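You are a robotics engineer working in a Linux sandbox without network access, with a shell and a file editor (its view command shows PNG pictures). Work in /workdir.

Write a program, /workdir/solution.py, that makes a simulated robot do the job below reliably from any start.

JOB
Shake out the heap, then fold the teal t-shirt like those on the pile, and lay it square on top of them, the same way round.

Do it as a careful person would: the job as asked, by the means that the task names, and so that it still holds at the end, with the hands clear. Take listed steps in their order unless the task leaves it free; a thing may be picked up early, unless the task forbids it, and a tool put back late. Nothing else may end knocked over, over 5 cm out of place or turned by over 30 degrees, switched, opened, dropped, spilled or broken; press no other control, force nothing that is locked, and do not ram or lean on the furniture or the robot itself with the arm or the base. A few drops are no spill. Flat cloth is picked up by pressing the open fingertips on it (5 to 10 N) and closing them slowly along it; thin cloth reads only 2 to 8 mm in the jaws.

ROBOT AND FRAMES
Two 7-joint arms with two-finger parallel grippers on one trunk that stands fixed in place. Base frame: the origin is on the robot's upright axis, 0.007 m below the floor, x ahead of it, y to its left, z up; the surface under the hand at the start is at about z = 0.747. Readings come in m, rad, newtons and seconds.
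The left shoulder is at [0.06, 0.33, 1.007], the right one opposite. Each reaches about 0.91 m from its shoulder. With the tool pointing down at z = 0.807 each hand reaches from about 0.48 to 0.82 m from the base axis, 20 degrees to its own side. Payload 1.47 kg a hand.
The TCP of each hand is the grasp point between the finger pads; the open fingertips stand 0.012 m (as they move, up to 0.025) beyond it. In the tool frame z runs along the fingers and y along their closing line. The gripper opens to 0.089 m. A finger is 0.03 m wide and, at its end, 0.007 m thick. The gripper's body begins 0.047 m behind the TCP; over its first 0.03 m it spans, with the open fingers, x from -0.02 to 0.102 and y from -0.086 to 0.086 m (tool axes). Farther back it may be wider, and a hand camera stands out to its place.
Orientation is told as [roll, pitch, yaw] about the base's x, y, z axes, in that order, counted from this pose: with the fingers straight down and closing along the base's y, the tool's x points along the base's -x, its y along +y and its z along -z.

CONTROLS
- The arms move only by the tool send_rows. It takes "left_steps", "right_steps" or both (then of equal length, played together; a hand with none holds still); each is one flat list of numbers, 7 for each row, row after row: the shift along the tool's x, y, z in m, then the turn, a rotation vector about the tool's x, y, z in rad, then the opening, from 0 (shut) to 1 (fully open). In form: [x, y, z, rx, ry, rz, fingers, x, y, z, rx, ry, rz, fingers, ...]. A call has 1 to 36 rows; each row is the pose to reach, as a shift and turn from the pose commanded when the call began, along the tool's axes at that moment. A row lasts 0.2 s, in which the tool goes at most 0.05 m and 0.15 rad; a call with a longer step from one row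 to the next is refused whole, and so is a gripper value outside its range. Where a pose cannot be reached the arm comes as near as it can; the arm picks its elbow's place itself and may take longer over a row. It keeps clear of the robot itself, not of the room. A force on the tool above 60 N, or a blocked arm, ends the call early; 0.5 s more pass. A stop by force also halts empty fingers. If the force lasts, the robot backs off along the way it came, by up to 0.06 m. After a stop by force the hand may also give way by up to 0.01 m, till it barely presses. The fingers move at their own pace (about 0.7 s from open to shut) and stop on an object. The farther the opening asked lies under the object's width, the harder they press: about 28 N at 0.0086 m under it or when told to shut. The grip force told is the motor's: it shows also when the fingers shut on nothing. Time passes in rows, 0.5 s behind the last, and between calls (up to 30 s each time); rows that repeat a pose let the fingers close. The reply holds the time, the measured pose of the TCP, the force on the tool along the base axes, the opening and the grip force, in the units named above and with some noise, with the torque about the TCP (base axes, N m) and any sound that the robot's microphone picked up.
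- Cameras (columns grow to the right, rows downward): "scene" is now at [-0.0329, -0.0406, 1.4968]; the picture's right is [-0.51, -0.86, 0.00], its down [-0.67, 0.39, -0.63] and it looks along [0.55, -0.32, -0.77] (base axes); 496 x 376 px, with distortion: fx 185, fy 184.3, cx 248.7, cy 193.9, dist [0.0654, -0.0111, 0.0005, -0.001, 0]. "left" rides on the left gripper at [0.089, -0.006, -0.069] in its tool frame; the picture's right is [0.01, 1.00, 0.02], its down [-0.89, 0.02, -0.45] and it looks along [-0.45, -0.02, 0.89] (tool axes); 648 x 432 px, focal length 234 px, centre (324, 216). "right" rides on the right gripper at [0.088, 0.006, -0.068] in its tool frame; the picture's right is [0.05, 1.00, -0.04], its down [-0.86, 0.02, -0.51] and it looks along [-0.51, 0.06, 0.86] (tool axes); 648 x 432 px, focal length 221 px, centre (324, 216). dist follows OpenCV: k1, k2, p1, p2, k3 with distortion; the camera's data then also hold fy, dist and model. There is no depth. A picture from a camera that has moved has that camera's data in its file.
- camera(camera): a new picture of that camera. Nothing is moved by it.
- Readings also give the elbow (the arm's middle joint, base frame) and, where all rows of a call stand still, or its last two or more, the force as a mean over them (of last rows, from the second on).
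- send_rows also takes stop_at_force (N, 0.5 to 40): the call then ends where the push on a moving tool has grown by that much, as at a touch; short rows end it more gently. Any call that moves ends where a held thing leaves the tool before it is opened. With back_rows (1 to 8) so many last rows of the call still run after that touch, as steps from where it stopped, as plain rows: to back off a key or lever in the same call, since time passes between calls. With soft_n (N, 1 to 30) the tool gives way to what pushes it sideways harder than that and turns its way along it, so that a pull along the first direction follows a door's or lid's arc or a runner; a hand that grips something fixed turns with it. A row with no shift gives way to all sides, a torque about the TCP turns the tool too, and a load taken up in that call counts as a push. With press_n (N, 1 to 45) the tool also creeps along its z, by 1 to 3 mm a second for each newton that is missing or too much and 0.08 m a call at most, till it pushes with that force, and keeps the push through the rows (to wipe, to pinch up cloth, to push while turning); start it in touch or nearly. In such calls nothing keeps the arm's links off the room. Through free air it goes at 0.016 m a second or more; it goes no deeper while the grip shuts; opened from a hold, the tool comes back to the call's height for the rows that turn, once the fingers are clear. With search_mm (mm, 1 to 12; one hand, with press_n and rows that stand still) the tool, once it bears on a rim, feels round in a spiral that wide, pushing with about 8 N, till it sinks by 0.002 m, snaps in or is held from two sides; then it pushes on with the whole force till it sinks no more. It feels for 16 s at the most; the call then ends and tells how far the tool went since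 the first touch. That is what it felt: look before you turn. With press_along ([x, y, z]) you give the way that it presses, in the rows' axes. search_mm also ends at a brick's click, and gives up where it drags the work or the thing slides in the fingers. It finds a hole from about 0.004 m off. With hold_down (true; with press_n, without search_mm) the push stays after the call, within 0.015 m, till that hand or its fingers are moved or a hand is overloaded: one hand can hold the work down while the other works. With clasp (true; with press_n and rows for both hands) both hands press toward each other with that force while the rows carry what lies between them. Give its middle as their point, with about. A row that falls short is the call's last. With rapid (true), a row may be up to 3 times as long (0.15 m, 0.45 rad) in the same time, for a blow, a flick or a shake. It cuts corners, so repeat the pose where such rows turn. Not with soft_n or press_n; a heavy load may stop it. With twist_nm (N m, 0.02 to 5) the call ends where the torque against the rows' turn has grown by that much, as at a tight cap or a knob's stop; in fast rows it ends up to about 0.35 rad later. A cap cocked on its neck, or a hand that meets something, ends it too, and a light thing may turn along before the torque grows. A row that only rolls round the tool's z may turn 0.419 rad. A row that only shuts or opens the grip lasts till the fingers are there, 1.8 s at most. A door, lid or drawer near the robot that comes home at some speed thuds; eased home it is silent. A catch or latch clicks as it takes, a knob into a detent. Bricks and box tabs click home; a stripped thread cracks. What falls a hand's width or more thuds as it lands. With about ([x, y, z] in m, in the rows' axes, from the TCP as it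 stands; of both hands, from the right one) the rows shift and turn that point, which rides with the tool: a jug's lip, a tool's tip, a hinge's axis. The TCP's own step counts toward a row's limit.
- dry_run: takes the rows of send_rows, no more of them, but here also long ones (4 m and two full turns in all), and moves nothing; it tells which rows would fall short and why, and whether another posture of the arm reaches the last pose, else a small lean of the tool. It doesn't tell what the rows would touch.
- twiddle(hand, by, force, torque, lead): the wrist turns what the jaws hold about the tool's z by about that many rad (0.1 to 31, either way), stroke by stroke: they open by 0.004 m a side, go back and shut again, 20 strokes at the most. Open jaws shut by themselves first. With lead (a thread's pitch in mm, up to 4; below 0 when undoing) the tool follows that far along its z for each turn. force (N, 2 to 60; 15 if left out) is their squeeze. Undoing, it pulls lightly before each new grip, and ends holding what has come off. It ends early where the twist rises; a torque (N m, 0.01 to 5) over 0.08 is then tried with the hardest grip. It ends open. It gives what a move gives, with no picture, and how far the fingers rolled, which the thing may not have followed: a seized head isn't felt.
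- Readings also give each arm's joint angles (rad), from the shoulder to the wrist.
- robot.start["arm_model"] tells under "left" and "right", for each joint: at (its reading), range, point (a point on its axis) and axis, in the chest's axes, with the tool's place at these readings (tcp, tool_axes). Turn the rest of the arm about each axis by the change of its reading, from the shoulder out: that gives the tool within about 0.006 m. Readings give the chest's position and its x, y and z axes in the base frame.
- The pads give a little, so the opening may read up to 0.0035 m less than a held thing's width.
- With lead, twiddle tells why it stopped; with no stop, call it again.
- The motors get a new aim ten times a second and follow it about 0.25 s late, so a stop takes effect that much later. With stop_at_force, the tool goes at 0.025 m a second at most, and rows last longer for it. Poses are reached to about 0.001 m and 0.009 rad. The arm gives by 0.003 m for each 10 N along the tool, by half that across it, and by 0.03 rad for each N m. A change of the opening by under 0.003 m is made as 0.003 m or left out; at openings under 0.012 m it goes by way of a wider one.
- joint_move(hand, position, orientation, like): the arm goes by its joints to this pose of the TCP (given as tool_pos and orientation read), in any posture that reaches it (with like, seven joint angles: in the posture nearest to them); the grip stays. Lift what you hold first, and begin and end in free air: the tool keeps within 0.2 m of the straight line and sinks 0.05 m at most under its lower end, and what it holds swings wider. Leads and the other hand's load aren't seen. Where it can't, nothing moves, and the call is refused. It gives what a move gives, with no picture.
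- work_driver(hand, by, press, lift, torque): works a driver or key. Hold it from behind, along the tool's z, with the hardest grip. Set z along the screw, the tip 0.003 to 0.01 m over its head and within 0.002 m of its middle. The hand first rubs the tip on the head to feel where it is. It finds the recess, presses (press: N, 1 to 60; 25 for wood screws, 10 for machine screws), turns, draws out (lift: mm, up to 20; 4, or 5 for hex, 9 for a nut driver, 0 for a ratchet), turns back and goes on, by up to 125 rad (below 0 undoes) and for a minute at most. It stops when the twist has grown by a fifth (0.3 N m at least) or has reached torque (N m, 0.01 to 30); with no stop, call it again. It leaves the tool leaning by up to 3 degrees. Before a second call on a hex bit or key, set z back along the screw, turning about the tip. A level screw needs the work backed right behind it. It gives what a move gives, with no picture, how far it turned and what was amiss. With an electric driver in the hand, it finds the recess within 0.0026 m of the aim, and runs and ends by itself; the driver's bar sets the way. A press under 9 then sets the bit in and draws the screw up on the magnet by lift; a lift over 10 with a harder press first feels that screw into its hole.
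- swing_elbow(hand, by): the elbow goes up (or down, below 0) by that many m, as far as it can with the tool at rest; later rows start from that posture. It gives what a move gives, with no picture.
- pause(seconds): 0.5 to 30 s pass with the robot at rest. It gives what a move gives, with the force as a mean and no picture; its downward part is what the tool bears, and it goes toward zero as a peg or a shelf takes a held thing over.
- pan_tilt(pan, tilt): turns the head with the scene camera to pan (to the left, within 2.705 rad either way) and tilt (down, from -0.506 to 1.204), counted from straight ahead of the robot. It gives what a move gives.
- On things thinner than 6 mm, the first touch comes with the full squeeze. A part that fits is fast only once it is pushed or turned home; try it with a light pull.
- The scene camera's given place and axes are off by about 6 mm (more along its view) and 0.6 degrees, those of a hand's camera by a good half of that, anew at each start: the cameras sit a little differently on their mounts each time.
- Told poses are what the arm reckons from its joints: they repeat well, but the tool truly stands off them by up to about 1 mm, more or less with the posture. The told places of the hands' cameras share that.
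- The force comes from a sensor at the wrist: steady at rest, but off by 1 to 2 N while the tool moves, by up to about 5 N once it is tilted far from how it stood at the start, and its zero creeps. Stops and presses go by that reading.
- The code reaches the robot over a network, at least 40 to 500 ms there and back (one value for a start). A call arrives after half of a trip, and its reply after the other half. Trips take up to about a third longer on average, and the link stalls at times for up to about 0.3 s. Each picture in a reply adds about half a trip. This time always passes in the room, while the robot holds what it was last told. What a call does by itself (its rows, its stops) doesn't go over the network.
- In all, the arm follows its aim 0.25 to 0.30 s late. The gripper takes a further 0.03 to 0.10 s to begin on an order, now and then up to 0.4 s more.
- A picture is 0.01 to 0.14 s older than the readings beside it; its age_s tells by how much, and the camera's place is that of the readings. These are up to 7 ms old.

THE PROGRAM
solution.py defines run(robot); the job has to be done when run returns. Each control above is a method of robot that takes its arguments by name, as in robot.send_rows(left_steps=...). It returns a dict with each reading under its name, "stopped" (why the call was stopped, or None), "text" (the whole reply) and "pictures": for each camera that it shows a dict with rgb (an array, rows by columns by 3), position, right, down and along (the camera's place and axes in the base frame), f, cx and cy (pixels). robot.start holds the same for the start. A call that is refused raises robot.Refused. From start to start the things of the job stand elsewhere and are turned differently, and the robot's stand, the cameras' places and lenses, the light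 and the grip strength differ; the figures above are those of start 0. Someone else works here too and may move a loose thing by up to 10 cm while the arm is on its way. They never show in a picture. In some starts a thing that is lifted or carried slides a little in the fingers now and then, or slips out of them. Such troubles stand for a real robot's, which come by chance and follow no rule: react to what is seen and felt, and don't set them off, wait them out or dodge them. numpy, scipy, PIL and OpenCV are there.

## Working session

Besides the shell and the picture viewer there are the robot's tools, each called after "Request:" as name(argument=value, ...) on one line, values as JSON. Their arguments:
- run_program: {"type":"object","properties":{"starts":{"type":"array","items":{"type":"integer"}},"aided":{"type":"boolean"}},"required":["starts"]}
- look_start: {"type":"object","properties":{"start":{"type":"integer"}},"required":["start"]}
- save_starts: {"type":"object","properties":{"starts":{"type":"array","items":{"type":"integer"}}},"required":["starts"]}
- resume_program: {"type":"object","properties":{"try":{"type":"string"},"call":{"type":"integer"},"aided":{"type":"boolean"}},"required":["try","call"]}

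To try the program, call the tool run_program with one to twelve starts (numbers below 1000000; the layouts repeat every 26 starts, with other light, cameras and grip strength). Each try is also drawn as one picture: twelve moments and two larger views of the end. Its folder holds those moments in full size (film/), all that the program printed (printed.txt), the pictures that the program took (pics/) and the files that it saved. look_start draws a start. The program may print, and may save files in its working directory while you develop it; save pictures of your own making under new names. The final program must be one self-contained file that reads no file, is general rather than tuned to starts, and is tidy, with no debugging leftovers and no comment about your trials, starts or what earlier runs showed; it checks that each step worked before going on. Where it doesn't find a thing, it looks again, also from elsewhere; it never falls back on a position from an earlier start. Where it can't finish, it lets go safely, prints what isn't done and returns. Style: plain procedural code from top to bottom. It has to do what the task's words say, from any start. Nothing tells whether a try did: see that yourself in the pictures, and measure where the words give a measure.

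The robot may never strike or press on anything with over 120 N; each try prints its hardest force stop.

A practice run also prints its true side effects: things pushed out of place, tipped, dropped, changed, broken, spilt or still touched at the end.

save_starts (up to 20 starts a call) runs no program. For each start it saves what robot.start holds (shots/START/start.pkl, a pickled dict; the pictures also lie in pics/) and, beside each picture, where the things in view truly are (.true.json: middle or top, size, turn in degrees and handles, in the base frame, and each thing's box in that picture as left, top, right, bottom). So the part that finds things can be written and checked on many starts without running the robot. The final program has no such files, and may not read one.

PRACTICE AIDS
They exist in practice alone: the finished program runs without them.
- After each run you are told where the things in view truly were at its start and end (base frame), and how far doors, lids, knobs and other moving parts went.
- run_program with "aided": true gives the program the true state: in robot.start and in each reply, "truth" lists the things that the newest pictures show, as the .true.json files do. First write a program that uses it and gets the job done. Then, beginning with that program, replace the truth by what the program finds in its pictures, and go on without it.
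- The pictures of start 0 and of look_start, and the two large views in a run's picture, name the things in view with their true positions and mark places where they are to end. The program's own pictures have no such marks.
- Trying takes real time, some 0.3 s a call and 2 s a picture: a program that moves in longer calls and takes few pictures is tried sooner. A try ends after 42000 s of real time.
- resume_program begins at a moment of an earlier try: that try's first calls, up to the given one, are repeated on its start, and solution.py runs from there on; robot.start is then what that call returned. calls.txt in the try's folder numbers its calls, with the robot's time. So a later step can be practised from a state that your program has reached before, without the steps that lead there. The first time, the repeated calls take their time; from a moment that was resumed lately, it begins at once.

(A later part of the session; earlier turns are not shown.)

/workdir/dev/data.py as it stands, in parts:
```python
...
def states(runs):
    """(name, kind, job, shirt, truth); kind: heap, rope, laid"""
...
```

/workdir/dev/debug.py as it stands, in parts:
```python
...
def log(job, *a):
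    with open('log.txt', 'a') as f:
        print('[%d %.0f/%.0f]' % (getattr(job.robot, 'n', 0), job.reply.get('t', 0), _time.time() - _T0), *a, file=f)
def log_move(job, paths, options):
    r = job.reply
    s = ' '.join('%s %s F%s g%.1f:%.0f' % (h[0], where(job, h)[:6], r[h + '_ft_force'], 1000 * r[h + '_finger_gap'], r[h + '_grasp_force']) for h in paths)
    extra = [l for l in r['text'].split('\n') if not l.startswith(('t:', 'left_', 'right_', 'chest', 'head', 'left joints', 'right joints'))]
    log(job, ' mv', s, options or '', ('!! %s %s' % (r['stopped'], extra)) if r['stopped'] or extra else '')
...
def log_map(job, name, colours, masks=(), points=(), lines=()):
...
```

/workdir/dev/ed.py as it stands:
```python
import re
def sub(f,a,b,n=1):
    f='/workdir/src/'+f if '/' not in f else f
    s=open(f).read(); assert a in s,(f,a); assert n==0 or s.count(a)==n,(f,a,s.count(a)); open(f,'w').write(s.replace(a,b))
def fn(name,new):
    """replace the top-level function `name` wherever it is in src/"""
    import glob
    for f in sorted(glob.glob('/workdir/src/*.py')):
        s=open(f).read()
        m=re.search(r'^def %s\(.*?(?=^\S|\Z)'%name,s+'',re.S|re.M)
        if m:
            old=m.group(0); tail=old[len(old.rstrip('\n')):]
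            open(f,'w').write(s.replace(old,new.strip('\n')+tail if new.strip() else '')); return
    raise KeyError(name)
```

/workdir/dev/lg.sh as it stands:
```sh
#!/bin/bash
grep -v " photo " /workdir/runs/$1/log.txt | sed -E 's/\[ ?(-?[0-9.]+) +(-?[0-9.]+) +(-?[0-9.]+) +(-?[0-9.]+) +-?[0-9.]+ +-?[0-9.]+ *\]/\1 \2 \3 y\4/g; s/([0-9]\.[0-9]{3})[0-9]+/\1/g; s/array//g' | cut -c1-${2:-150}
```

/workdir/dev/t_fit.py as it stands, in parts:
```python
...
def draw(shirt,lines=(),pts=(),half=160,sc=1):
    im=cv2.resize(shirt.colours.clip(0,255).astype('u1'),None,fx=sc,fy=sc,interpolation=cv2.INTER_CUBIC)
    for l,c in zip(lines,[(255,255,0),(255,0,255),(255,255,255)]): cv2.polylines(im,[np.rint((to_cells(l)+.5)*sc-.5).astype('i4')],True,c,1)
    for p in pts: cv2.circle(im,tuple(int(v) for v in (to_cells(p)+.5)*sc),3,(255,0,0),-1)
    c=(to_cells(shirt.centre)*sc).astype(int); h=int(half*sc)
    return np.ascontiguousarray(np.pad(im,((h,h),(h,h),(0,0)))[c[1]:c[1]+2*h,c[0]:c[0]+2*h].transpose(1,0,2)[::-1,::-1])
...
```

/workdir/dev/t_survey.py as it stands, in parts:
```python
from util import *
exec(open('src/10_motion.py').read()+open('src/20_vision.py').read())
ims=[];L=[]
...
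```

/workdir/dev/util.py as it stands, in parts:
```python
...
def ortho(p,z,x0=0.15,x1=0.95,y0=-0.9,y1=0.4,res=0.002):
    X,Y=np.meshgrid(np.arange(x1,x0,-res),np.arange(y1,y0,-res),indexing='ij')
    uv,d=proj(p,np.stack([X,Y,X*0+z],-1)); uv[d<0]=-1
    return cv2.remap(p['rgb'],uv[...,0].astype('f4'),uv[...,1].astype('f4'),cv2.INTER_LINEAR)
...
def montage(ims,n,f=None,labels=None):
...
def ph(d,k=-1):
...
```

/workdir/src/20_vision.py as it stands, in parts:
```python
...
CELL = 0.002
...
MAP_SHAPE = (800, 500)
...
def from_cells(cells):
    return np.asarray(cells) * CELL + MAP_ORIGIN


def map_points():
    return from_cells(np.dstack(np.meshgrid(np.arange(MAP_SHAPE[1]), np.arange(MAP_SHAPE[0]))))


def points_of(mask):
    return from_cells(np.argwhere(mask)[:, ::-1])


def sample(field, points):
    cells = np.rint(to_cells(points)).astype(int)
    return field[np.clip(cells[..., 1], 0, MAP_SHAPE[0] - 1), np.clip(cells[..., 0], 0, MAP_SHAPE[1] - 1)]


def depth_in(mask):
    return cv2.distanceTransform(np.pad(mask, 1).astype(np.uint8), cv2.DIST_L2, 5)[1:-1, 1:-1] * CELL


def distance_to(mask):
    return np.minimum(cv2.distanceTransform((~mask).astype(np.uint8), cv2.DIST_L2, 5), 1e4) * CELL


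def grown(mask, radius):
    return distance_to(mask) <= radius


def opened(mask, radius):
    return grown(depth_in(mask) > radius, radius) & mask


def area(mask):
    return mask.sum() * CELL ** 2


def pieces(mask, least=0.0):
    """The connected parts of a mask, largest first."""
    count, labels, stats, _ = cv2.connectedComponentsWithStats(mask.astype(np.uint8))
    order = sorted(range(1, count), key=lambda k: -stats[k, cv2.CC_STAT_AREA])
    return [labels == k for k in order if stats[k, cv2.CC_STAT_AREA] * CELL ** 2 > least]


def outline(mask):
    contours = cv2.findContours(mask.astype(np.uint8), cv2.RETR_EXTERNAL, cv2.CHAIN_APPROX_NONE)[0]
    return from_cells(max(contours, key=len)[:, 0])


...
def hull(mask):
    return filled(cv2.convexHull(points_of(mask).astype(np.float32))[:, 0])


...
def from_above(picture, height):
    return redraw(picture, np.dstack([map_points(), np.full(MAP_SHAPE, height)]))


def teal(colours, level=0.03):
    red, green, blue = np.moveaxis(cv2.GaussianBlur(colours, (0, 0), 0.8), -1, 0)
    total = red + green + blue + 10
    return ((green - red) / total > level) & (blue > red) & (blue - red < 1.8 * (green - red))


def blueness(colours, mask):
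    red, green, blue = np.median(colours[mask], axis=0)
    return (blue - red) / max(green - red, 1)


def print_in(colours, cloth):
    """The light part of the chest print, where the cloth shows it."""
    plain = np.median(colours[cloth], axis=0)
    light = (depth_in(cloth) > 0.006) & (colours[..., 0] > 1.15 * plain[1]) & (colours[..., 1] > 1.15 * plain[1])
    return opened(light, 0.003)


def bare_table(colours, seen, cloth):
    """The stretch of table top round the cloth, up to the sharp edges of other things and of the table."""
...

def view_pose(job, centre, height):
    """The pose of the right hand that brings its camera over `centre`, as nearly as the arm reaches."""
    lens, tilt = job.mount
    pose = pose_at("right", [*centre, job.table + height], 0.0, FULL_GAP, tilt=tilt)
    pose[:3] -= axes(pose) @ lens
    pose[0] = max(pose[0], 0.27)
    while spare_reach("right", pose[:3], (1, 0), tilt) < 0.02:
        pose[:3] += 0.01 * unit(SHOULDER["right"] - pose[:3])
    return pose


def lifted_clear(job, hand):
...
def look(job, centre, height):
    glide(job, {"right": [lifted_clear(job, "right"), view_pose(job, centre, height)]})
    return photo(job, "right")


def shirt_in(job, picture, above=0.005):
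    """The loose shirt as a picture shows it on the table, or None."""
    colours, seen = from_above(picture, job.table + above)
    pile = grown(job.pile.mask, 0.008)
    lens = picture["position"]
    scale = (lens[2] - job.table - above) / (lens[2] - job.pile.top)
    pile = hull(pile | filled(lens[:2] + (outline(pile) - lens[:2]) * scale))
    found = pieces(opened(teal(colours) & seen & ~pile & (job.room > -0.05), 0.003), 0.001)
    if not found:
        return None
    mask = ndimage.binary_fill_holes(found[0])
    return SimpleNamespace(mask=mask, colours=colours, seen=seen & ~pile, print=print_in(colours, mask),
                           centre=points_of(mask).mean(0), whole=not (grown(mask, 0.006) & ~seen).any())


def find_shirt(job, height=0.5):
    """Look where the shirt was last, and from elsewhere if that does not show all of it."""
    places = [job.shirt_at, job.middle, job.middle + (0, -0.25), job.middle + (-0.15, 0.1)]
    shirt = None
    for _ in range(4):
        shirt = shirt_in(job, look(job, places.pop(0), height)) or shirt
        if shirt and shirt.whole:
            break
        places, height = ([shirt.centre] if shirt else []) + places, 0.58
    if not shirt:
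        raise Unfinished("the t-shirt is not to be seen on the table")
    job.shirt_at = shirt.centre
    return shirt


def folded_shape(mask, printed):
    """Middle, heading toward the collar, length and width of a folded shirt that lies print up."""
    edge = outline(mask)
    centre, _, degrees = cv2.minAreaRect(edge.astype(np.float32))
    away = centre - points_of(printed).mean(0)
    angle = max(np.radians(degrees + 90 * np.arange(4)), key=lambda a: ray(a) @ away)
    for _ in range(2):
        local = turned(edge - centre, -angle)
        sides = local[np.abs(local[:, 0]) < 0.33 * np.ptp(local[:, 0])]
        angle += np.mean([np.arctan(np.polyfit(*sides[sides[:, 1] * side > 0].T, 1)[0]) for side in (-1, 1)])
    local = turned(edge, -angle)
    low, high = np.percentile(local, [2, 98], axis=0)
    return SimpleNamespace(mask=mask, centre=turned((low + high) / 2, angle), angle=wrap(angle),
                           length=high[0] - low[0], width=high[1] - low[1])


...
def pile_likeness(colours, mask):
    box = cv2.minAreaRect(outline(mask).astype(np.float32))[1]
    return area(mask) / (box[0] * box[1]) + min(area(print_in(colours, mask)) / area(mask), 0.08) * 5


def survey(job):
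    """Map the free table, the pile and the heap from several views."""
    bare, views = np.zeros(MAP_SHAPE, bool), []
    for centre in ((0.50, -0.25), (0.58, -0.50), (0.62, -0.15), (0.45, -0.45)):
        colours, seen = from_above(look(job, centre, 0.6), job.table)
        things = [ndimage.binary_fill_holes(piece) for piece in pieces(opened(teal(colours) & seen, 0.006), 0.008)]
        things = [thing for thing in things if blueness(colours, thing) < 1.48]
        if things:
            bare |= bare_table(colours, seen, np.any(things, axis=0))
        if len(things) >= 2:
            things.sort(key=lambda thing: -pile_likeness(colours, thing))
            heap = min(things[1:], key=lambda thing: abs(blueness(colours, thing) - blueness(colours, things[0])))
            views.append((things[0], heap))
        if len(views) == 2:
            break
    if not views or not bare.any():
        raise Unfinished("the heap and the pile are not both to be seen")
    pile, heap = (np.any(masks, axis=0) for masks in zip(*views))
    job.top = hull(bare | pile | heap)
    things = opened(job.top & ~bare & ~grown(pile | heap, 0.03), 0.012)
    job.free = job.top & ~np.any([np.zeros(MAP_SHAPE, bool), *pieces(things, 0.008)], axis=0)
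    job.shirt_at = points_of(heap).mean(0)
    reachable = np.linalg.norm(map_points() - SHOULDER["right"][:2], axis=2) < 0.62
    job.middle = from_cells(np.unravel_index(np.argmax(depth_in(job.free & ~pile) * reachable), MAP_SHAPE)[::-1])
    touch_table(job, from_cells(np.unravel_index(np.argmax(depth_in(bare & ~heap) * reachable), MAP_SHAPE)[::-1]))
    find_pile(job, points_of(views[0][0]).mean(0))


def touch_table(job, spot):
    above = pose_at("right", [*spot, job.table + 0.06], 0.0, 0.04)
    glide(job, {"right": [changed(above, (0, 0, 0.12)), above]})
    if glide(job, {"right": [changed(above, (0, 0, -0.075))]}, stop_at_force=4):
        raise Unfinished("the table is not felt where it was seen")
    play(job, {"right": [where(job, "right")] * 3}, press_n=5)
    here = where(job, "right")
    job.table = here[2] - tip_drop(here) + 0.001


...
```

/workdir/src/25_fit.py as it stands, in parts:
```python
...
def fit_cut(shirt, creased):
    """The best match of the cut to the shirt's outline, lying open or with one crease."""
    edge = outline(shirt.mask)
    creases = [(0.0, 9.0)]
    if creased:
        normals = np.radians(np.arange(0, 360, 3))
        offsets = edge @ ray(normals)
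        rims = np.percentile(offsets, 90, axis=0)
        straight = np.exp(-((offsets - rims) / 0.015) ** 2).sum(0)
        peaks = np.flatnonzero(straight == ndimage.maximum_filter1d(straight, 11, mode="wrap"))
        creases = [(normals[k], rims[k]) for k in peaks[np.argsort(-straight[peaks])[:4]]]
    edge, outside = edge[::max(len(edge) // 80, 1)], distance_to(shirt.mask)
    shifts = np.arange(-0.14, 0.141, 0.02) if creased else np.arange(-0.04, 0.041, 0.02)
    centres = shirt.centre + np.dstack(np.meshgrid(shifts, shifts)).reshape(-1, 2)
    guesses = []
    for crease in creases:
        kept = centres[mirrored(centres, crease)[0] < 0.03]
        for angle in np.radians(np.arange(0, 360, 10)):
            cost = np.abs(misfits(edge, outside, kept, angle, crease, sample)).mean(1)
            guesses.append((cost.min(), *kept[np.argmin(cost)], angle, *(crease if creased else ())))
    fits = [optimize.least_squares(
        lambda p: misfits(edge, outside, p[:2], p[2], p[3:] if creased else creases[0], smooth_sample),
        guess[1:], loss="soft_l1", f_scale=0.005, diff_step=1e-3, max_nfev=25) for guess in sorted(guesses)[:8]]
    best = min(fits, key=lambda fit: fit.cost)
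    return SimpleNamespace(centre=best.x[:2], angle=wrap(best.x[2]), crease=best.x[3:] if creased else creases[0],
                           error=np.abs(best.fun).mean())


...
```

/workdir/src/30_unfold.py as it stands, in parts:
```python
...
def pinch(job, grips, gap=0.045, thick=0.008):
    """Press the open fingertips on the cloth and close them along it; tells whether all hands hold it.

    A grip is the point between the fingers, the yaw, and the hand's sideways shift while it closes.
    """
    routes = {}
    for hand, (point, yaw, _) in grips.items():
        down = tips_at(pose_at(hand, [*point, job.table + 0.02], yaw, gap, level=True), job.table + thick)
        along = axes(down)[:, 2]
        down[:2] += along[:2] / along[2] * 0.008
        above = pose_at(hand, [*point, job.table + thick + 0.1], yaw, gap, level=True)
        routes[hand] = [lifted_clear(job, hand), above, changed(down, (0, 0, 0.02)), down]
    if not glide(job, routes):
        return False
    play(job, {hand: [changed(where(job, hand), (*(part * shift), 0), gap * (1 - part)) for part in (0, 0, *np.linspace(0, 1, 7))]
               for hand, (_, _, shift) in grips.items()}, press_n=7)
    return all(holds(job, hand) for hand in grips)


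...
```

View /workdir/view/a.png

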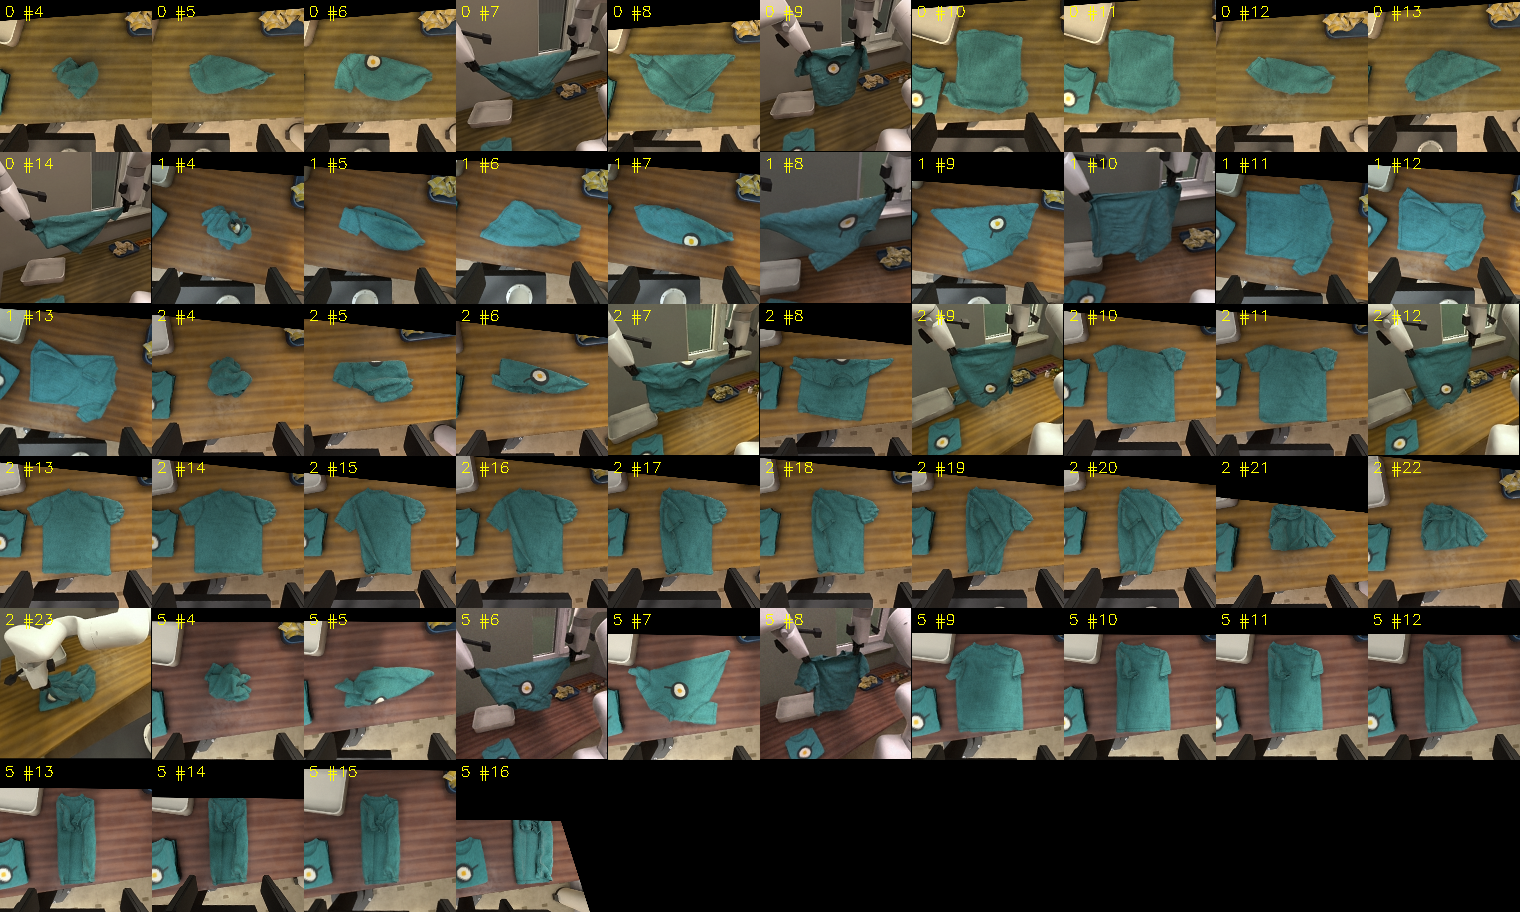

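```bash
cd /workdir && python3 dev/seq.py 1.0 6 0.25 012_start1:1:12 && dev/lg.sh 012_start1 170 | head -50; grep photo runs/012_start1/log.txt | tail -2 | cut -c1-400; python3 - <<'E'
import pickle,gzip
P=pickle.load(gzip.open('runs/012_start1/ph011.pkl'))
for t in P['truth']: print(t)
E
```

```text
[2 302/12]  mv l 0.523 -0.123 0.785 y-1.613 F[-0.1, 0.3, 0.5] g59.0:0 r 0.507 -0.441 0.783 y-1.615 F[-0.6, 0.6, -0.1] g58.7:0  
[3 305/50]  mv l 0.638 -0.211 0.783 y-2.778 F[-0.6, 0.8, 2.2] g59.0:1 r 0.352 -0.327 0.774 y-2.774 F[0.7, -0.6, 4.2] g59.8:1 {'press_n': 4} 
[4 307/61]  mv l 0.637 -0.211 0.862 y-2.776 F[-0.4, 0.9, 1.0] g59.0:0 r 0.35 -0.328 0.853 y-2.772 F[-0.4, 0.4, 0.0] g58.7:0  
[5 312/65]  mv l 0.399 0.251 1.118 y-0.229 F[-0.1, 0.5, -0.1] g87.5:0  
[6 318/69]  mv r 0.455 -0.291 1.154 y-0. F[-0.2, 0.7, 0.0] g87.8:0  
[7 318/70] strip 0.423 [0.182 0.183] -2.740
[8 323/78]  mv l 0.643 -0.115 0.783 y-1.164 F[-0.3, 0.8, 0.8] g39.6:0 r 0.699 -0.255 0.781 y-1.17 F[0.0, 0.2, 0.4] g39.6:0  
[9 325/106]  mv l 0.624 -0.125 0.778 y-1.171 F[0.6, 1.3, 5.5] g2.9:9 r 0.683 -0.261 0.778 y-1.168 F[0.0, 0.7, 6.6] g2.9:9 {'press_n': 7} 
[10 328/132]  mv l 0.463 -0.191 0.939 y-1.17 F[-0.5, 0.3, 0.1] g2.9:8 r 0.521 -0.329 0.938 y-1.169 F[-0.6, 0.4, -0.4] g2.9:10  
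[13 331/163]  mv l 0.306 -0.259 0.795 y-1.171 F[-0.3, 0.0, 1.1] g2.9:9 r 0.365 -0.396 0.794 y-1.169 F[-0.1, 0.3, 0.5] g2.9:9  
[15 334/187]  mv l 0.269 -0.275 0.866 y-1.171 F[-0.3, 0.4, 0.3] g29.5:0 r 0.328 -0.412 0.864 y-1.171 F[-0.2, 0.4, 0.0] g29.5:0  
[16 338/190]  mv l 0.4 0.252 1.119 y-0.229 F[-0.1, 0.4, 0.1] g88.9:0  
[17 341/192]  mv r 0.335 -0.302 1.055 y0. F[-0.1, 0.7, 0.1] g86.4:0  
[18 341/193] packet 0.232 [0.188 0.194] -2.782
[19 346/202]  mv l 0.28 -0.265 0.785 y-1.215 F[-0.3, 0.6, 0.9] g55.1:0 r 0.338 -0.419 0.784 y-1.216 F[-0.4, 0.2, 0.3] g55.1:0  
[20 349/245]  mv l 0.307 -0.26 0.78 y-1.21 F[-1.9, -0.1, 6.4] g5.8:16 r 0.365 -0.409 0.778 y-1.213 F[-2.0, 0.0, 6.8] g6.1:17 {'press_n': 7} 
[22 352/290]  mv l 0.448 -0.203 1.039 y-1.214 F[-0.2, 0.7, -0.1] g5.0:16 r 0.504 -0.355 1.04 y-1.213 F[-0.2, 0.2, -0.2] g6.1:16  
[24 355/326]  mv l 0.368 0.015 1.044 y-0.591 F[0.2, 0.5, 0.4] g5.0:15 r 0.502 -0.075 1.043 y-0.587 F[-0.5, 0.4, -0.4] g5.8:15  
[26 359/407]  mv l 0.481 0.185 0.828 y-0.586 F[-0.2, 0.1, 0.9] g5.0:16 r 0.615 0.093 0.824 y-0.594 F[-0.9, 0.0, 1.1] g5.8:15  
[28 362/440]  mv l 0.509 0.227 0.897 y-0.587 F[-0.4, 0.6, 0.3] g35.3:0 r 0.643 0.134 0.892 y-0.592 F[-0.3, 0.3, -0.1] g34.6:0  
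[29 364/442]  mv l 0.4 0.251 1.12 y-0.234 F[-0.1, 0.4, -0.2] g88.9:0  
[30 368/444]  mv r 0.452 0.088 1.054 y-0.001 F[-0.4, 0.4, -0.2] g88.9:0  
[31 368/445] photo 11 right {'own_corners': [[0.515, 0.185, 0.815], [0.579, 0.101, 0.796], [0.489, 0.106, 0.805], [0.513, 0.063, 0.794]], 'neck': [0.535, 0.164, 0.81], 'lies_open': 0.27, 'top_z': 0.827}
[32 368/446] photo 12 scene {'own_corners': [[0.515, 0.185, 0.815], [0.579, 0.101, 0.796], [0.489, 0.106, 0.805], [0.513, 0.063, 0.794]], 'neck': [0.535, 0.164, 0.81], 'lies_open': 0.27, 'top_z': 0.827}
{'name': 'teal t-shirt', 'centre': [0.509, 0.072, 0.799], 'corners': [[0.387, 0.045, 0.801], [0.542, -0.043, 0.793], [0.638, 0.114, 0.8], [0.482, 0.215, 0.792]], 'top_z': 0.827, 'own_corners': [[0.515, 0.185, 0.815], [0.579, 0.101, 0.796], [0.489, 0.106, 0.805], [0.513, 0.063, 0.794]], 'lies_open': 0.27, 'neck': [0.535, 0.164, 0.81]}
{'name': 'folded teal t-shirt', 'centre': [0.511, 0.082, 0.776], 'corners': [[0.391, 0.026, 0.778], [0.506, -0.053, 0.776], [0.639, 0.103, 0.779], [0.484, 0.207, 0.767]], 'top_z': 0.788}
{'name': 'folded teal t-shirt', 'centre': [0.509, 0.09, 0.757], 'corners': [[0.387, 0.04, 0.761], [0.498, -0.043, 0.759], [0.636, 0.105, 0.763], [0.488, 0.216, 0.765]], 'top_z': 0.768}
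```

View /workdir/view/a.png

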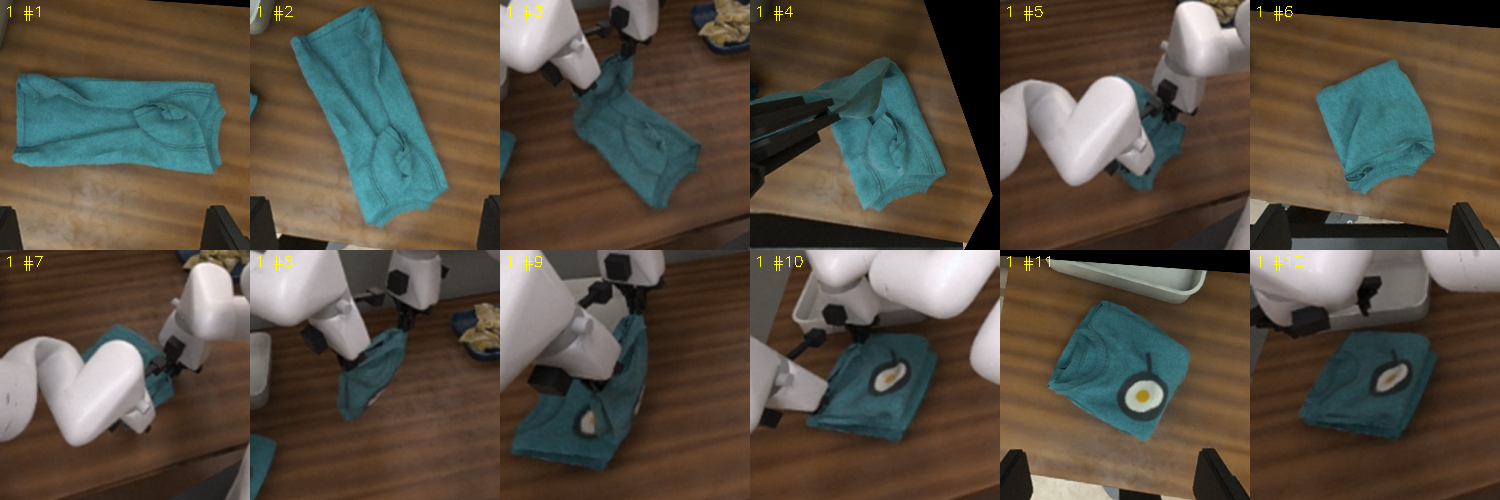

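```bash
cd /workdir && cat > dev/a.py <<'E'
from t_fit import *
ims=[]
job,p,T=ph('012_start1',4); ims.append(cv2.resize(p['rgb'][60:400,130:520],None,fx=1.7,fy=1.7,interpolation=cv2.INTER_CUBIC))
for k in (6,11):
    job,p,T=ph('012_start1',k); c=T['centre']; ims.append(ortho(p,c[2],c[0]-.15,c[0]+.15,c[1]-.15,c[1]+.15,.0006))
h=max(i.shape[0] for i in ims)
cv2.imwrite('view/a.png',np.hstack([np.pad(i,((0,h-i.shape[0]),(0,0),(0,0))) for i in ims])[...,::-1])
S=pickle.load(open(glob.glob('shots/*/start.pkl')[0],'rb'))
print([j['range'] for j in S['arm_model']['right']['joints']] if 'joints' in S['arm_model']['right'] else S['arm_model']['right'])
for s in (0,1,2,3,4,5,6,7,8,9,10,12):
    job=ph(f'007_start{s}',4)[0]; print(s,job.pile.centre,round(job.pile.angle,2),round(job.pile.length,3),round(job.pile.width,3),round(job.table,3))
E
python3 dev/a.py
```

```text
{'at': [0.98245, -1.00304, -0.47421, 2.59146, -0.39636, 1.50465, -2.4], 'range': [[-3.05433, 3.05433], [-2.02458, 2.05949], [-3.05433, 3.05433], [-0.05236, 3.15905], [-3.05433, 3.05433], [-1.65806, 3.10669], [-3.05433, 3.05433]], 'point': [[0.06, -0.33, 0.0], [0.06, -0.33, 0.0], [-0.0771, -0.5355, 0.1576], [-0.0432, -0.5279, 0.1969], [0.2326, -0.3161, 0.2456], [0.2326, -0.3161, 0.2456], [0.2887, -0.2649, 0.1486]], 'axis': [[0.0, 0.0, 1.0], [-0.8318, 0.555, 0.0], [-0.4679, -0.7013, 0.5378], [-0.6038, 0.698, 0.385], [0.7363, 0.6734, -0.0663], [-0.6749, 0.7379, -0.0002], [0.0, -0.0003, -1.0]], 'slides': [False, False, False, False, False, False, False], 'tcp': [0.2887, -0.2649, -0.0012], 'tool_axes': [[-1.0, 0.0008, 0.0], [0.0008, 1.0, -0.0003], [0.0, -0.0003, -1.0]]}
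0 [0.413 0.054] -0.14 0.208 0.176 0.747
1 [0.513 0.083] 0.98 0.213 0.179 0.748
2 [0.493 0.069] -0.06 0.212 0.179 0.734
3 [ 0.564 -0.045] 0.49 0.216 0.181 0.733
4 [ 0.506 -0.098] -0.87 0.207 0.174 0.732
5 [0.427 0.015] 0.21 0.213 0.179 0.745
6 [ 0.499 -0.003] 0.15 0.212 0.179 0.747
7 [ 0.434 -0.03 ] -0.56 0.214 0.181 0.748
8 [ 0.449 -0.049] 0.1 0.208 0.175 0.731
9 [ 0.421 -0.052] 0.75 0.21 0.177 0.737
10 [0.427 0.025] 0.45 0.212 0.179 0.745
12 [0.476 0.154] 1.79 0.211 0.178 0.733
```

View /workdir/view/a.png

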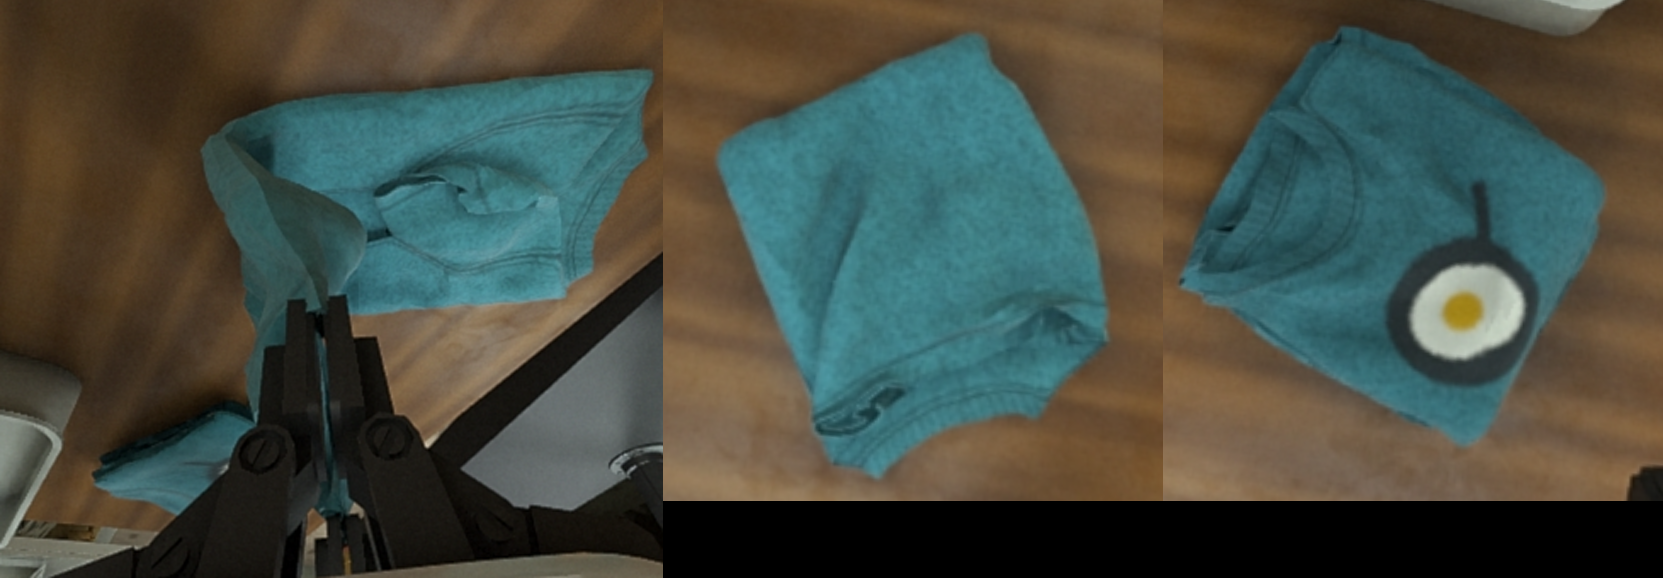

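```bash
cd /workdir && mkdir -p old && cp -r src old/src_007 && cat > src/10_motion.py <<'E'
"""Shake out a heaped t-shirt, fold it like those on the pile and lay it on top of them."""
from types import SimpleNamespace

import cv2
import numpy as np
from scipy import ndimage, optimize
from scipy.spatial.transform import Rotation

HANDS = ("left", "right")
SHOULDER = {"left": np.array([0.06, 0.33, 1.007]), "right": np.array([0.06, -0.33, 1.007])}
REST = {"left": np.array([0.40, 0.25, 1.12]), "right": np.array([0.42, -0.50, 1.15])}
WRIST_REACH, WRIST_OFFSET, HAND_LENGTH, FINGERTIP = 0.649, 0.076, 0.247, 0.025
FULL_GAP = 0.089
NOMINAL_TABLE = 0.747
PILE_HEIGHT = 0.036
FINGERS_DOWN = np.diag([1.0, -1.0, -1.0])
TILTS = np.dstack(np.meshgrid(*[np.linspace(-1.32, 1.32, 67)] * 2)).reshape(-1, 2)


class Unfinished(Exception):
    """The job cannot go on."""


# ---------------------------------------------------------------- geometry

def size(v):
    return np.linalg.norm(v, axis=-1)


def unit(v):
    return np.asarray(v, float) / max(size(v), 1e-9)


def heading(v):
    return np.arctan2(v[..., 1], v[..., 0])


def ray(angle):
    return np.stack([np.cos(angle), np.sin(angle)], -1)


def left_of(v):
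    return v[..., ::-1] * (-1, 1)


def wrap(angle, period=2 * np.pi):
    return (angle + period / 2) % period - period / 2


def turned(points, angle):
    points = np.asarray(points)
    return points[..., :1] * ray(angle) + points[..., 1:] * left_of(ray(angle))


def excess(value, scale):
    """A cost that is nothing up to 0, and 1 at `scale`."""
    return (np.maximum(value, 0) / scale) ** 2


def cheapest(cost, low, high):
    """The least cost and its parameters, found by sampling ever more closely round the best ones."""
    random = np.random.default_rng(0)
    plans = random.uniform(low, high, (8000, len(low)))
    for width in (0.08, 0.04, 0.02, 0.01):
        best = plans[np.argsort(cost(plans))[:20]]
        plans = np.clip(random.normal(np.repeat(best, 100, axis=0), width * np.subtract(high, low)), low, high)
    costs = cost(plans)
    return costs.min(), plans[np.argmin(costs)]


# ---------------------------------------------------------------- arm motion
# A pose is the TCP's x, y and z, the heading of the tool's x, the fingers' tilt toward x and y, and their gap.

def axes(pose):
    tilt = Rotation.from_rotvec([pose[5], -pose[4], 0])
    return (tilt * Rotation.from_euler("z", pose[3])).as_matrix() @ FINGERS_DOWN


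def pointing(tilt):
    angle = size(tilt)[..., None]
    return np.concatenate([tilt * np.sinc(angle / np.pi), -np.cos(angle)], -1)


def where(job, hand):
    measured = Rotation.from_euler("xyz", job.reply[hand + "_orientation"]).as_matrix() @ np.diag([-1.0, 1, -1])
    tilt = unit(measured[:2, 2]) * np.arccos(np.clip(-measured[2, 2], -1, 1))
    yaw = heading(Rotation.from_rotvec([-tilt[1], tilt[0], 0]).apply(measured[:, 0]))
    yaw = job.yaw[hand] + wrap(yaw - job.yaw[hand])
    return np.array([*job.reply[hand + "_tool_pos"], yaw, *tilt, job.gap[hand]])


def fingertips(pose):
    return pose[:3] + FINGERTIP * pointing(pose[4:6])


def changed(pose, shift=(0, 0, 0), gap=None):
    return np.array([*(pose[:3] + shift), *pose[3:6], pose[6] if gap is None else gap])


def from_shoulder(hand, points):
    return np.asarray(points)[..., :2] - SHOULDER[hand][:2]


def spare_reach(hand, tips, tilt):
    """How far the arm is from being stretched."""
    fingers = pointing(tilt)
    wrist = tips - (HAND_LENGTH + FINGERTIP) * fingers - SHOULDER[hand]
    axial = (wrist * fingers).sum(-1)
    radial = np.sqrt(np.maximum(size(wrist) ** 2 - axial ** 2, 0))
    return WRIST_REACH - np.hypot(axial, radial - WRIST_OFFSET)


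def spare_on_table(job, hand, points, yaw, leans):
    """The most reach that a hand has to spare with both fingertips on the table."""
    tips = np.insert(points, 2, job.table, axis=-1)
    return np.max([spare_reach(hand, tips, lean * ray(yaw)) for lean in leans], axis=0)


def pose_at(job, hand, point, height, yaw, gap=0.0, lean=0.0, roll=0.0):
    """The pose with the fingertips at a height over a point, tilted as wanted unless the reach needs more.

    Leaning keeps both fingertips equally high, and rolling does not.
    """
    tilts = TILTS + (lean, roll)
    corner = np.abs(np.sin(tilts)) @ (0.012, 0.006 + gap / 2)
    tips = np.array([*point, job.table + height]) + np.outer(corner, (0, 0, 1))
    cost = TILTS ** 2 @ (1, 1 + 300 * gap) + 300 * np.maximum(0.015 - spare_reach(hand, tips, turned(tilts, yaw)), 0)
    too_flat = (tilts[:, 0] < -0.3 - 5 * height) | (size(tilts) > 0.9 + 2 * height)
    best = np.argmin(cost + 1000 * too_flat)
    tilt = turned(tilts[best], yaw)
    return np.array([*(tips[best] - FINGERTIP * pointing(tilt)), yaw, *tilt, gap])


def within_reach(hand, pose):
    """The pose, tilted farther outward if the arm needs that."""
    pose = pose.copy()
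    for _ in range(60):
        if spare_reach(hand, fingertips(pose), pose[4:6]) < 0.012:
            pose[4:6] += 0.01 * unit(from_shoulder(hand, pose))
    return pose


def play(job, paths, **options):
    """Send one pose per row; tells whether all rows were played."""
    count = len(next(iter(paths.values())))
    for first in range(0, count, 36):
        steps = {}
        for hand, path in paths.items():
            here = where(job, hand)
            frame = axes(here)
            steps[hand + "_steps"] = [
                float(value) for pose in path[first:first + 36] for value in (
                    *(frame.T @ (pose[:3] - here[:3])),
                    *Rotation.from_matrix(frame.T @ axes(pose)).as_rotvec(),
                    np.clip(pose[6] / FULL_GAP, 0, 1))]
        job.reply = job.robot.send_rows(**steps, **options)
        cut = bool(job.reply["stopped"]) or "out of reach" in job.reply["text"]
        for hand, path in paths.items():
            rows = np.array(path[first:first + 36])
            last = np.argmin(size(rows[:, :3] - job.reply[hand + "_tool_pos"])) if cut else -1
            job.yaw[hand], job.gap[hand] = rows[last, 3], rows[last, 6]
        log_move(job, paths, options)  #D
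        if cut:
            return False
    return True


def glide(job, routes, step=0.045, **options):
    """Move through waypoints, the hands in step with each other, starting and ending softly."""
    routes = {hand: np.array([where(job, hand), *route]) for hand, route in routes.items()}
    legs = np.array([np.diff(route, axis=0) for route in routes.values()])
    rows = np.max([size(legs[..., :3]) / step, (np.abs(legs[..., 3]) + size(legs[..., 4:6])) / 0.14,
                   np.abs(legs[..., 6]) / 0.025], axis=(0, 1))
    marks = np.concatenate([[0], np.cumsum(np.maximum(np.ceil(rows), 1))])
    times = np.unique([0.4, *np.arange(1, marks[-1] + 1), marks[-1] - 0.4])
    paths = {hand: np.array([np.interp(times, marks, column) for column in route.T]).T
             for hand, route in routes.items()}
    return play(job, paths, **options)


def lifted_clear(job, hand):
    here = where(job, hand)
    return within_reach(hand, changed(here, (0, 0, max(0.0, job.table + 0.14 - here[2]))))


def unwind(job, hand):
    """Bring an empty hand to its resting place, elbow up and wrist in the middle of its range."""
    outward = float(heading(from_shoulder(hand, REST[hand])))
    posture = [outward if hand == "right" else -outward, -0.4, 0, 2.0, 0, 1.5, 0]
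    job.reply = job.robot.joint_move(hand=hand, position=REST[hand].tolist(),
                                     orientation=[0.0, 0.0, wrap(np.pi + outward)], like=posture)
    job.yaw[hand] = outward
    log_move(job, {hand: [where(job, hand)]}, {"joint": 1})  #D


def park(job, hand):
    rest = np.array([*REST[hand], heading(from_shoulder(hand, REST[hand])), 0, 0, FULL_GAP])
    if size(where(job, hand) - rest) > 0.03 and not glide(job, {hand: [lifted_clear(job, hand), rest]}):
        unwind(job, hand)
E
python3 - <<'E'
import sys; sys.path.insert(0,'dev')
from ed import *
fn('view_pose','''
def view_pose(job, centre, height):
    """The pose of the right hand that brings its camera over `centre`, as nearly as the arm reaches."""
    lens, tilt = job.mount
    pose = np.array([*centre, job.table + height, 0, tilt, 0, FULL_GAP])
    pose[:3] -= axes(pose) @ lens
    pose[0] = max(pose[0], 0.27)
    while spare_reach("right", fingertips(pose), pose[4:6]) < 0.02:
        pose[:3] += 0.01 * unit(SHOULDER["right"] - pose[:3])
    return pose
''')
fn('lifted_clear','')
fn('touch_table','''
def touch_table(job, spot):
    high, above, below = (pose_at(job, "right", spot, height, 0.0, 0.04) for height in (0.15, 0.035, -0.04))
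    glide(job, {"right": [high, above]})
    if glide(job, {"right": [below]}, stop_at_force=4):
        raise Unfinished("the table is not felt where it was seen")
    play(job, {"right": [where(job, "right")] * 3}, press_n=5)
    job.table = fingertips(where(job, "right"))[2] + 0.001
''')
sub('25_fit.py','offsets = edge @ ray(normals)','offsets = edge @ ray(normals).T')
E
cat > dev/a.py <<'E'
from t_fit import *
def front_edge(views, things):
    best = (-np.inf,)
    for angle in np.radians(np.arange(-20, 20.1, 0.5)):
        offsets = np.arange(0.1, (points_of(things)[::20] @ ray(angle)).min(), CELL)
        grid = offsets[:, None, None] * ray(angle) + np.linspace(-0.75, 0.1, 60)[:, None] * left_of(ray(angle))
        before, behind = grid - 0.006 * ray(angle), grid + 0.006 * ray(angle)
        steps = np.hstack([np.minimum(size(sample(colours, before) - sample(colours, behind)), 50) for colours, _ in views])
        shown = np.hstack([sample(seen, before) & sample(seen & ~things, behind) for _, seen in views])
        steps = (steps * shown).sum(1) / (shown.sum(1) + 10)
        best = max(best, (steps.max(), angle, offsets[np.argmax(steps)]))
    return best
for s in (0,1,2,3,4,5,6,7,8,9,10,12):
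    V=[from_above(ph(f'007_start{s}',k)[1],NOMINAL_TABLE) for k in (1,2)]
    job=ph(f'007_start{s}',4)[0]
    t=time.time(); b=front_edge(V,grown(job.pile.mask,0.01)); print(s,np.array(b),time.time()-t)
E
python3 dev/a.py; grep -h -o '"name": "[a-z ]*"' shots/*/*/*.true.json shots/*/*.true.json 2>/dev/null | sort | uniq -c
```

```text
0 [40.332  0.052  0.246] 0.17593622207641602
1 [41.742 -0.157  0.256] 0.22701144218444824
2 [35.887  0.122  0.248] 0.20314764976501465
3 [45.304  0.227  0.296] 0.2509922981262207
4 [45.763  0.183  0.318] 0.2124481201171875
5 [41.091  0.148  0.258] 0.17148280143737793
6 [43.522 -0.157  0.316] 0.2108755111694336
7 [41.893  0.017  0.24 ] 0.17223715782165527
8 [36.679  0.096  0.244] 0.1978905200958252
9 [41.25  -0.122  0.242] 0.17761015892028809
10 [43.516  0.096  0.232] 0.16831159591674805
12 [43.596  0.14   0.31 ] 0.2107071876525879
     15 "name": "white basket"
```

```bash
cd /workdir && python3 - <<'E'
import sys; sys.path.insert(0,'dev')
from ed import *
fn('survey','''
def behind_front_edge(views, things):
    """The far side of that straight line, before the things on the table, across which the colour changes most."""
    best = (-np.inf,)
    for angle in np.radians(np.arange(-20, 20.1, 0.5)):
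        offsets = np.linspace(0.1, (outline(hull(things)) @ ray(angle)).min(), 150)
        grid = offsets[:, None, None] * ray(angle) + np.linspace(-0.75, 0.1, 60)[:, None] * left_of(ray(angle))
        before, behind = grid - 0.006 * ray(angle), grid + 0.006 * ray(angle)
        steps = np.hstack([size(sample(colours, before) - sample(colours, behind)) for colours, _ in views])
        shown = np.hstack([sample(seen, before) & sample(seen & ~things, behind) for _, seen in views])
        steps = (np.minimum(steps, 50) * shown).sum(1) / (shown.sum(1) + 10)
        best = max(best, (steps.max(), angle, offsets[np.argmax(steps)]))
    return map_points() @ ray(best[1]) > best[2]


def deepest_in_reach(mask):
    depth = depth_in(mask) * (size(from_shoulder("right", map_points())) < 0.62)
    return from_cells(np.unravel_index(np.argmax(depth), MAP_SHAPE)[::-1])


def survey(job):
    """Map the free table, the pile and the heap from several views."""
    bare, views, finds = np.zeros(MAP_SHAPE, bool), [], []
    for centre in ((0.48, -0.25), (0.58, -0.50), (0.62, -0.15), (0.45, -0.45)):
        colours, seen = from_above(look(job, centre, 0.6), job.table)
        views.append((colours, seen))
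        things = [thing for thing in teal_things(colours, seen) if blueness(colours, thing) < 1.48]
        if things:
            bare |= bare_table(colours, seen, np.any(things, axis=0))
        if len(things) >= 2:
            things.sort(key=lambda thing: -pile_likeness(colours, thing))
            heap = min(things[1:], key=lambda thing: abs(blueness(colours, thing) - blueness(colours, things[0])))
            finds.append((things[0], heap))
        if len(finds) == 2:
            break
    if not finds or not bare.any():
        raise Unfinished("the heap and the pile are not both to be seen")
    pile, heap = (np.any(masks, axis=0) for masks in zip(*finds))
    job.top = hull(bare | pile | heap) & behind_front_edge(views, grown(pile | heap, 0.01))
    things = opened(job.top & ~bare & ~grown(pile | heap, 0.03), 0.012)
    job.free = job.top & ~np.any([np.zeros(MAP_SHAPE, bool), *pieces(things, 0.008)], axis=0)
    job.shirt_at = points_of(heap).mean(0)
    job.middle = deepest_in_reach(job.free & ~pile)
    touch_table(job, deepest_in_reach(bare & job.top & ~heap))
    find_pile(job, points_of(finds[0][0]).mean(0))
''')
fn('find_pile','''
def pile_in(job, picture, near):
    """The folded shirt that a picture shows whole, with its print, nearest to a point; or None."""
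    colours, seen = from_above(picture, job.table + PILE_HEIGHT)
    things = [thing for thing in teal_things(colours, seen)
              if area(print_in(colours, thing)) > 0.001 and not (grown(thing, 0.006) & ~seen).any()]
    if not things:
        return None
    mask = min(things, key=lambda thing: size(points_of(thing).mean(0) - near))
    pile = folded_shape(mask, print_in(colours, mask))
    log_map(job, "pile", colours, [mask, job.free], [pile.centre, pile.centre + 0.1 * ray(pile.angle)])  #D
    log(job, "PILE", pile.centre, pile.angle, pile.length, pile.width, "print", pile.print_at)  #D
    return pile if pile.length * pile.width < 0.055 else None


def find_pile(job, near):
    """Measure the pile from straight above, and note how much room is left round it."""
    for height in (0.36, 0.46, 0.58):
        pile = pile_in(job, look(job, near, height), near)
        if pile:
            job.pile = pile
            free = job.free & ~pile.mask
            job.room = depth_in(free) - distance_to(free)
            job.gangway = distance_to(job.top & ~free) - depth_in(job.top & ~free)
            return
    raise Unfinished("the pile is not to be seen")
''')
sub('20_vision.py','def blueness(','''def teal_things(colours, seen):
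    return [ndimage.binary_fill_holes(piece) for piece in pieces(opened(teal(colours) & seen, 0.006), 0.008)]


def blueness(''')
sub('20_vision.py','length=high[0] - low[0], width=high[1] - low[1])','length=high[0] - low[0], width=high[1] - low[1], print_at=points_of(printed).mean(0))')
sub('20_vision.py','(lens[2] - job.pile.top)','(lens[2] - job.table - PILE_HEIGHT)')
fn('find_shirt','''
def pile_has_moved(job, picture):
    colours, seen = from_above(picture, job.table + PILE_HEIGHT)
    plain = job.pile.mask & seen & (size(map_points() - job.pile.print_at) > 0.075)
    return area(opened(plain & ~teal(colours), 0.012)) > 0.002


def find_shirt(job, height=0.5, above=0.005):
    """Look where the shirt was last, and from elsewhere if that does not show all of it."""
    places = [job.shirt_at, job.middle, job.middle + (0, -0.25), job.middle + (-0.15, 0.1)]
    shirt = None
    for _ in range(4):
        picture = look(job, places.pop(0), height)
        if pile_has_moved(job, picture):
            find_pile(job, job.pile.centre)
        shirt = shirt_in(job, picture, above) or shirt
        if shirt and shirt.whole:
            break
        places, height = ([shirt.centre] if shirt else []) + places, 0.58
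    if not shirt:
        raise Unfinished("the t-shirt is not to be seen on the table")
    job.shirt_at = shirt.centre
    return shirt
''')
E
cat > dev/a.py <<'E'
from t_fit import *
S=pickle.load(open('/tmp/states.pkl','rb'))
ims=[];L=[]
for name,kind,sh,T in S:
    if kind!='rope': continue
    edge=outline(sh.mask)
    P=points_of(sh.mask); w,v=np.linalg.eigh(np.cov(P.T)); d=v[:,1]*np.sign(-v[1,1])
    a,b=edge[np.argmin(edge@d)],edge[np.argmax(edge@d)]
    if size(a-b)>0.47: continue
    core=distance_to(opened(sh.mask,min(0.055,0.8*depth_in(sh.mask).max())))
    sc=sample(core,edge)-np.maximum(0.14-size(edge-b),0)
    notch=sample(depth_in(hull(sh.mask)),edge); n=edge[np.argmax(notch)]
    im=draw(sh,[],[edge[np.argmax(sc)]],130,0.75)
    c=lambda q:tuple(int(v) for v in (130*0.75-(np.array(q[:2])-sh.centre)[::-1]/.002*.75))
    for q,col in zip(T['own_corners']+[T['neck']],[(255,0,255)]*2+[(255,255,0)]*2+[(255,255,255)]): cv2.circle(im,c(q),3,col,1)
    cv2.circle(im,c(n),2,(0,0,255),-1)
    ims.append(im[25:-25]);L.append('%s %.2f %d'%(name,size(a-b),1000*notch.max()))
montage(ims,8,'view/a.png',L)
E
python3 dev/a.py
```

```text
(no output)
```

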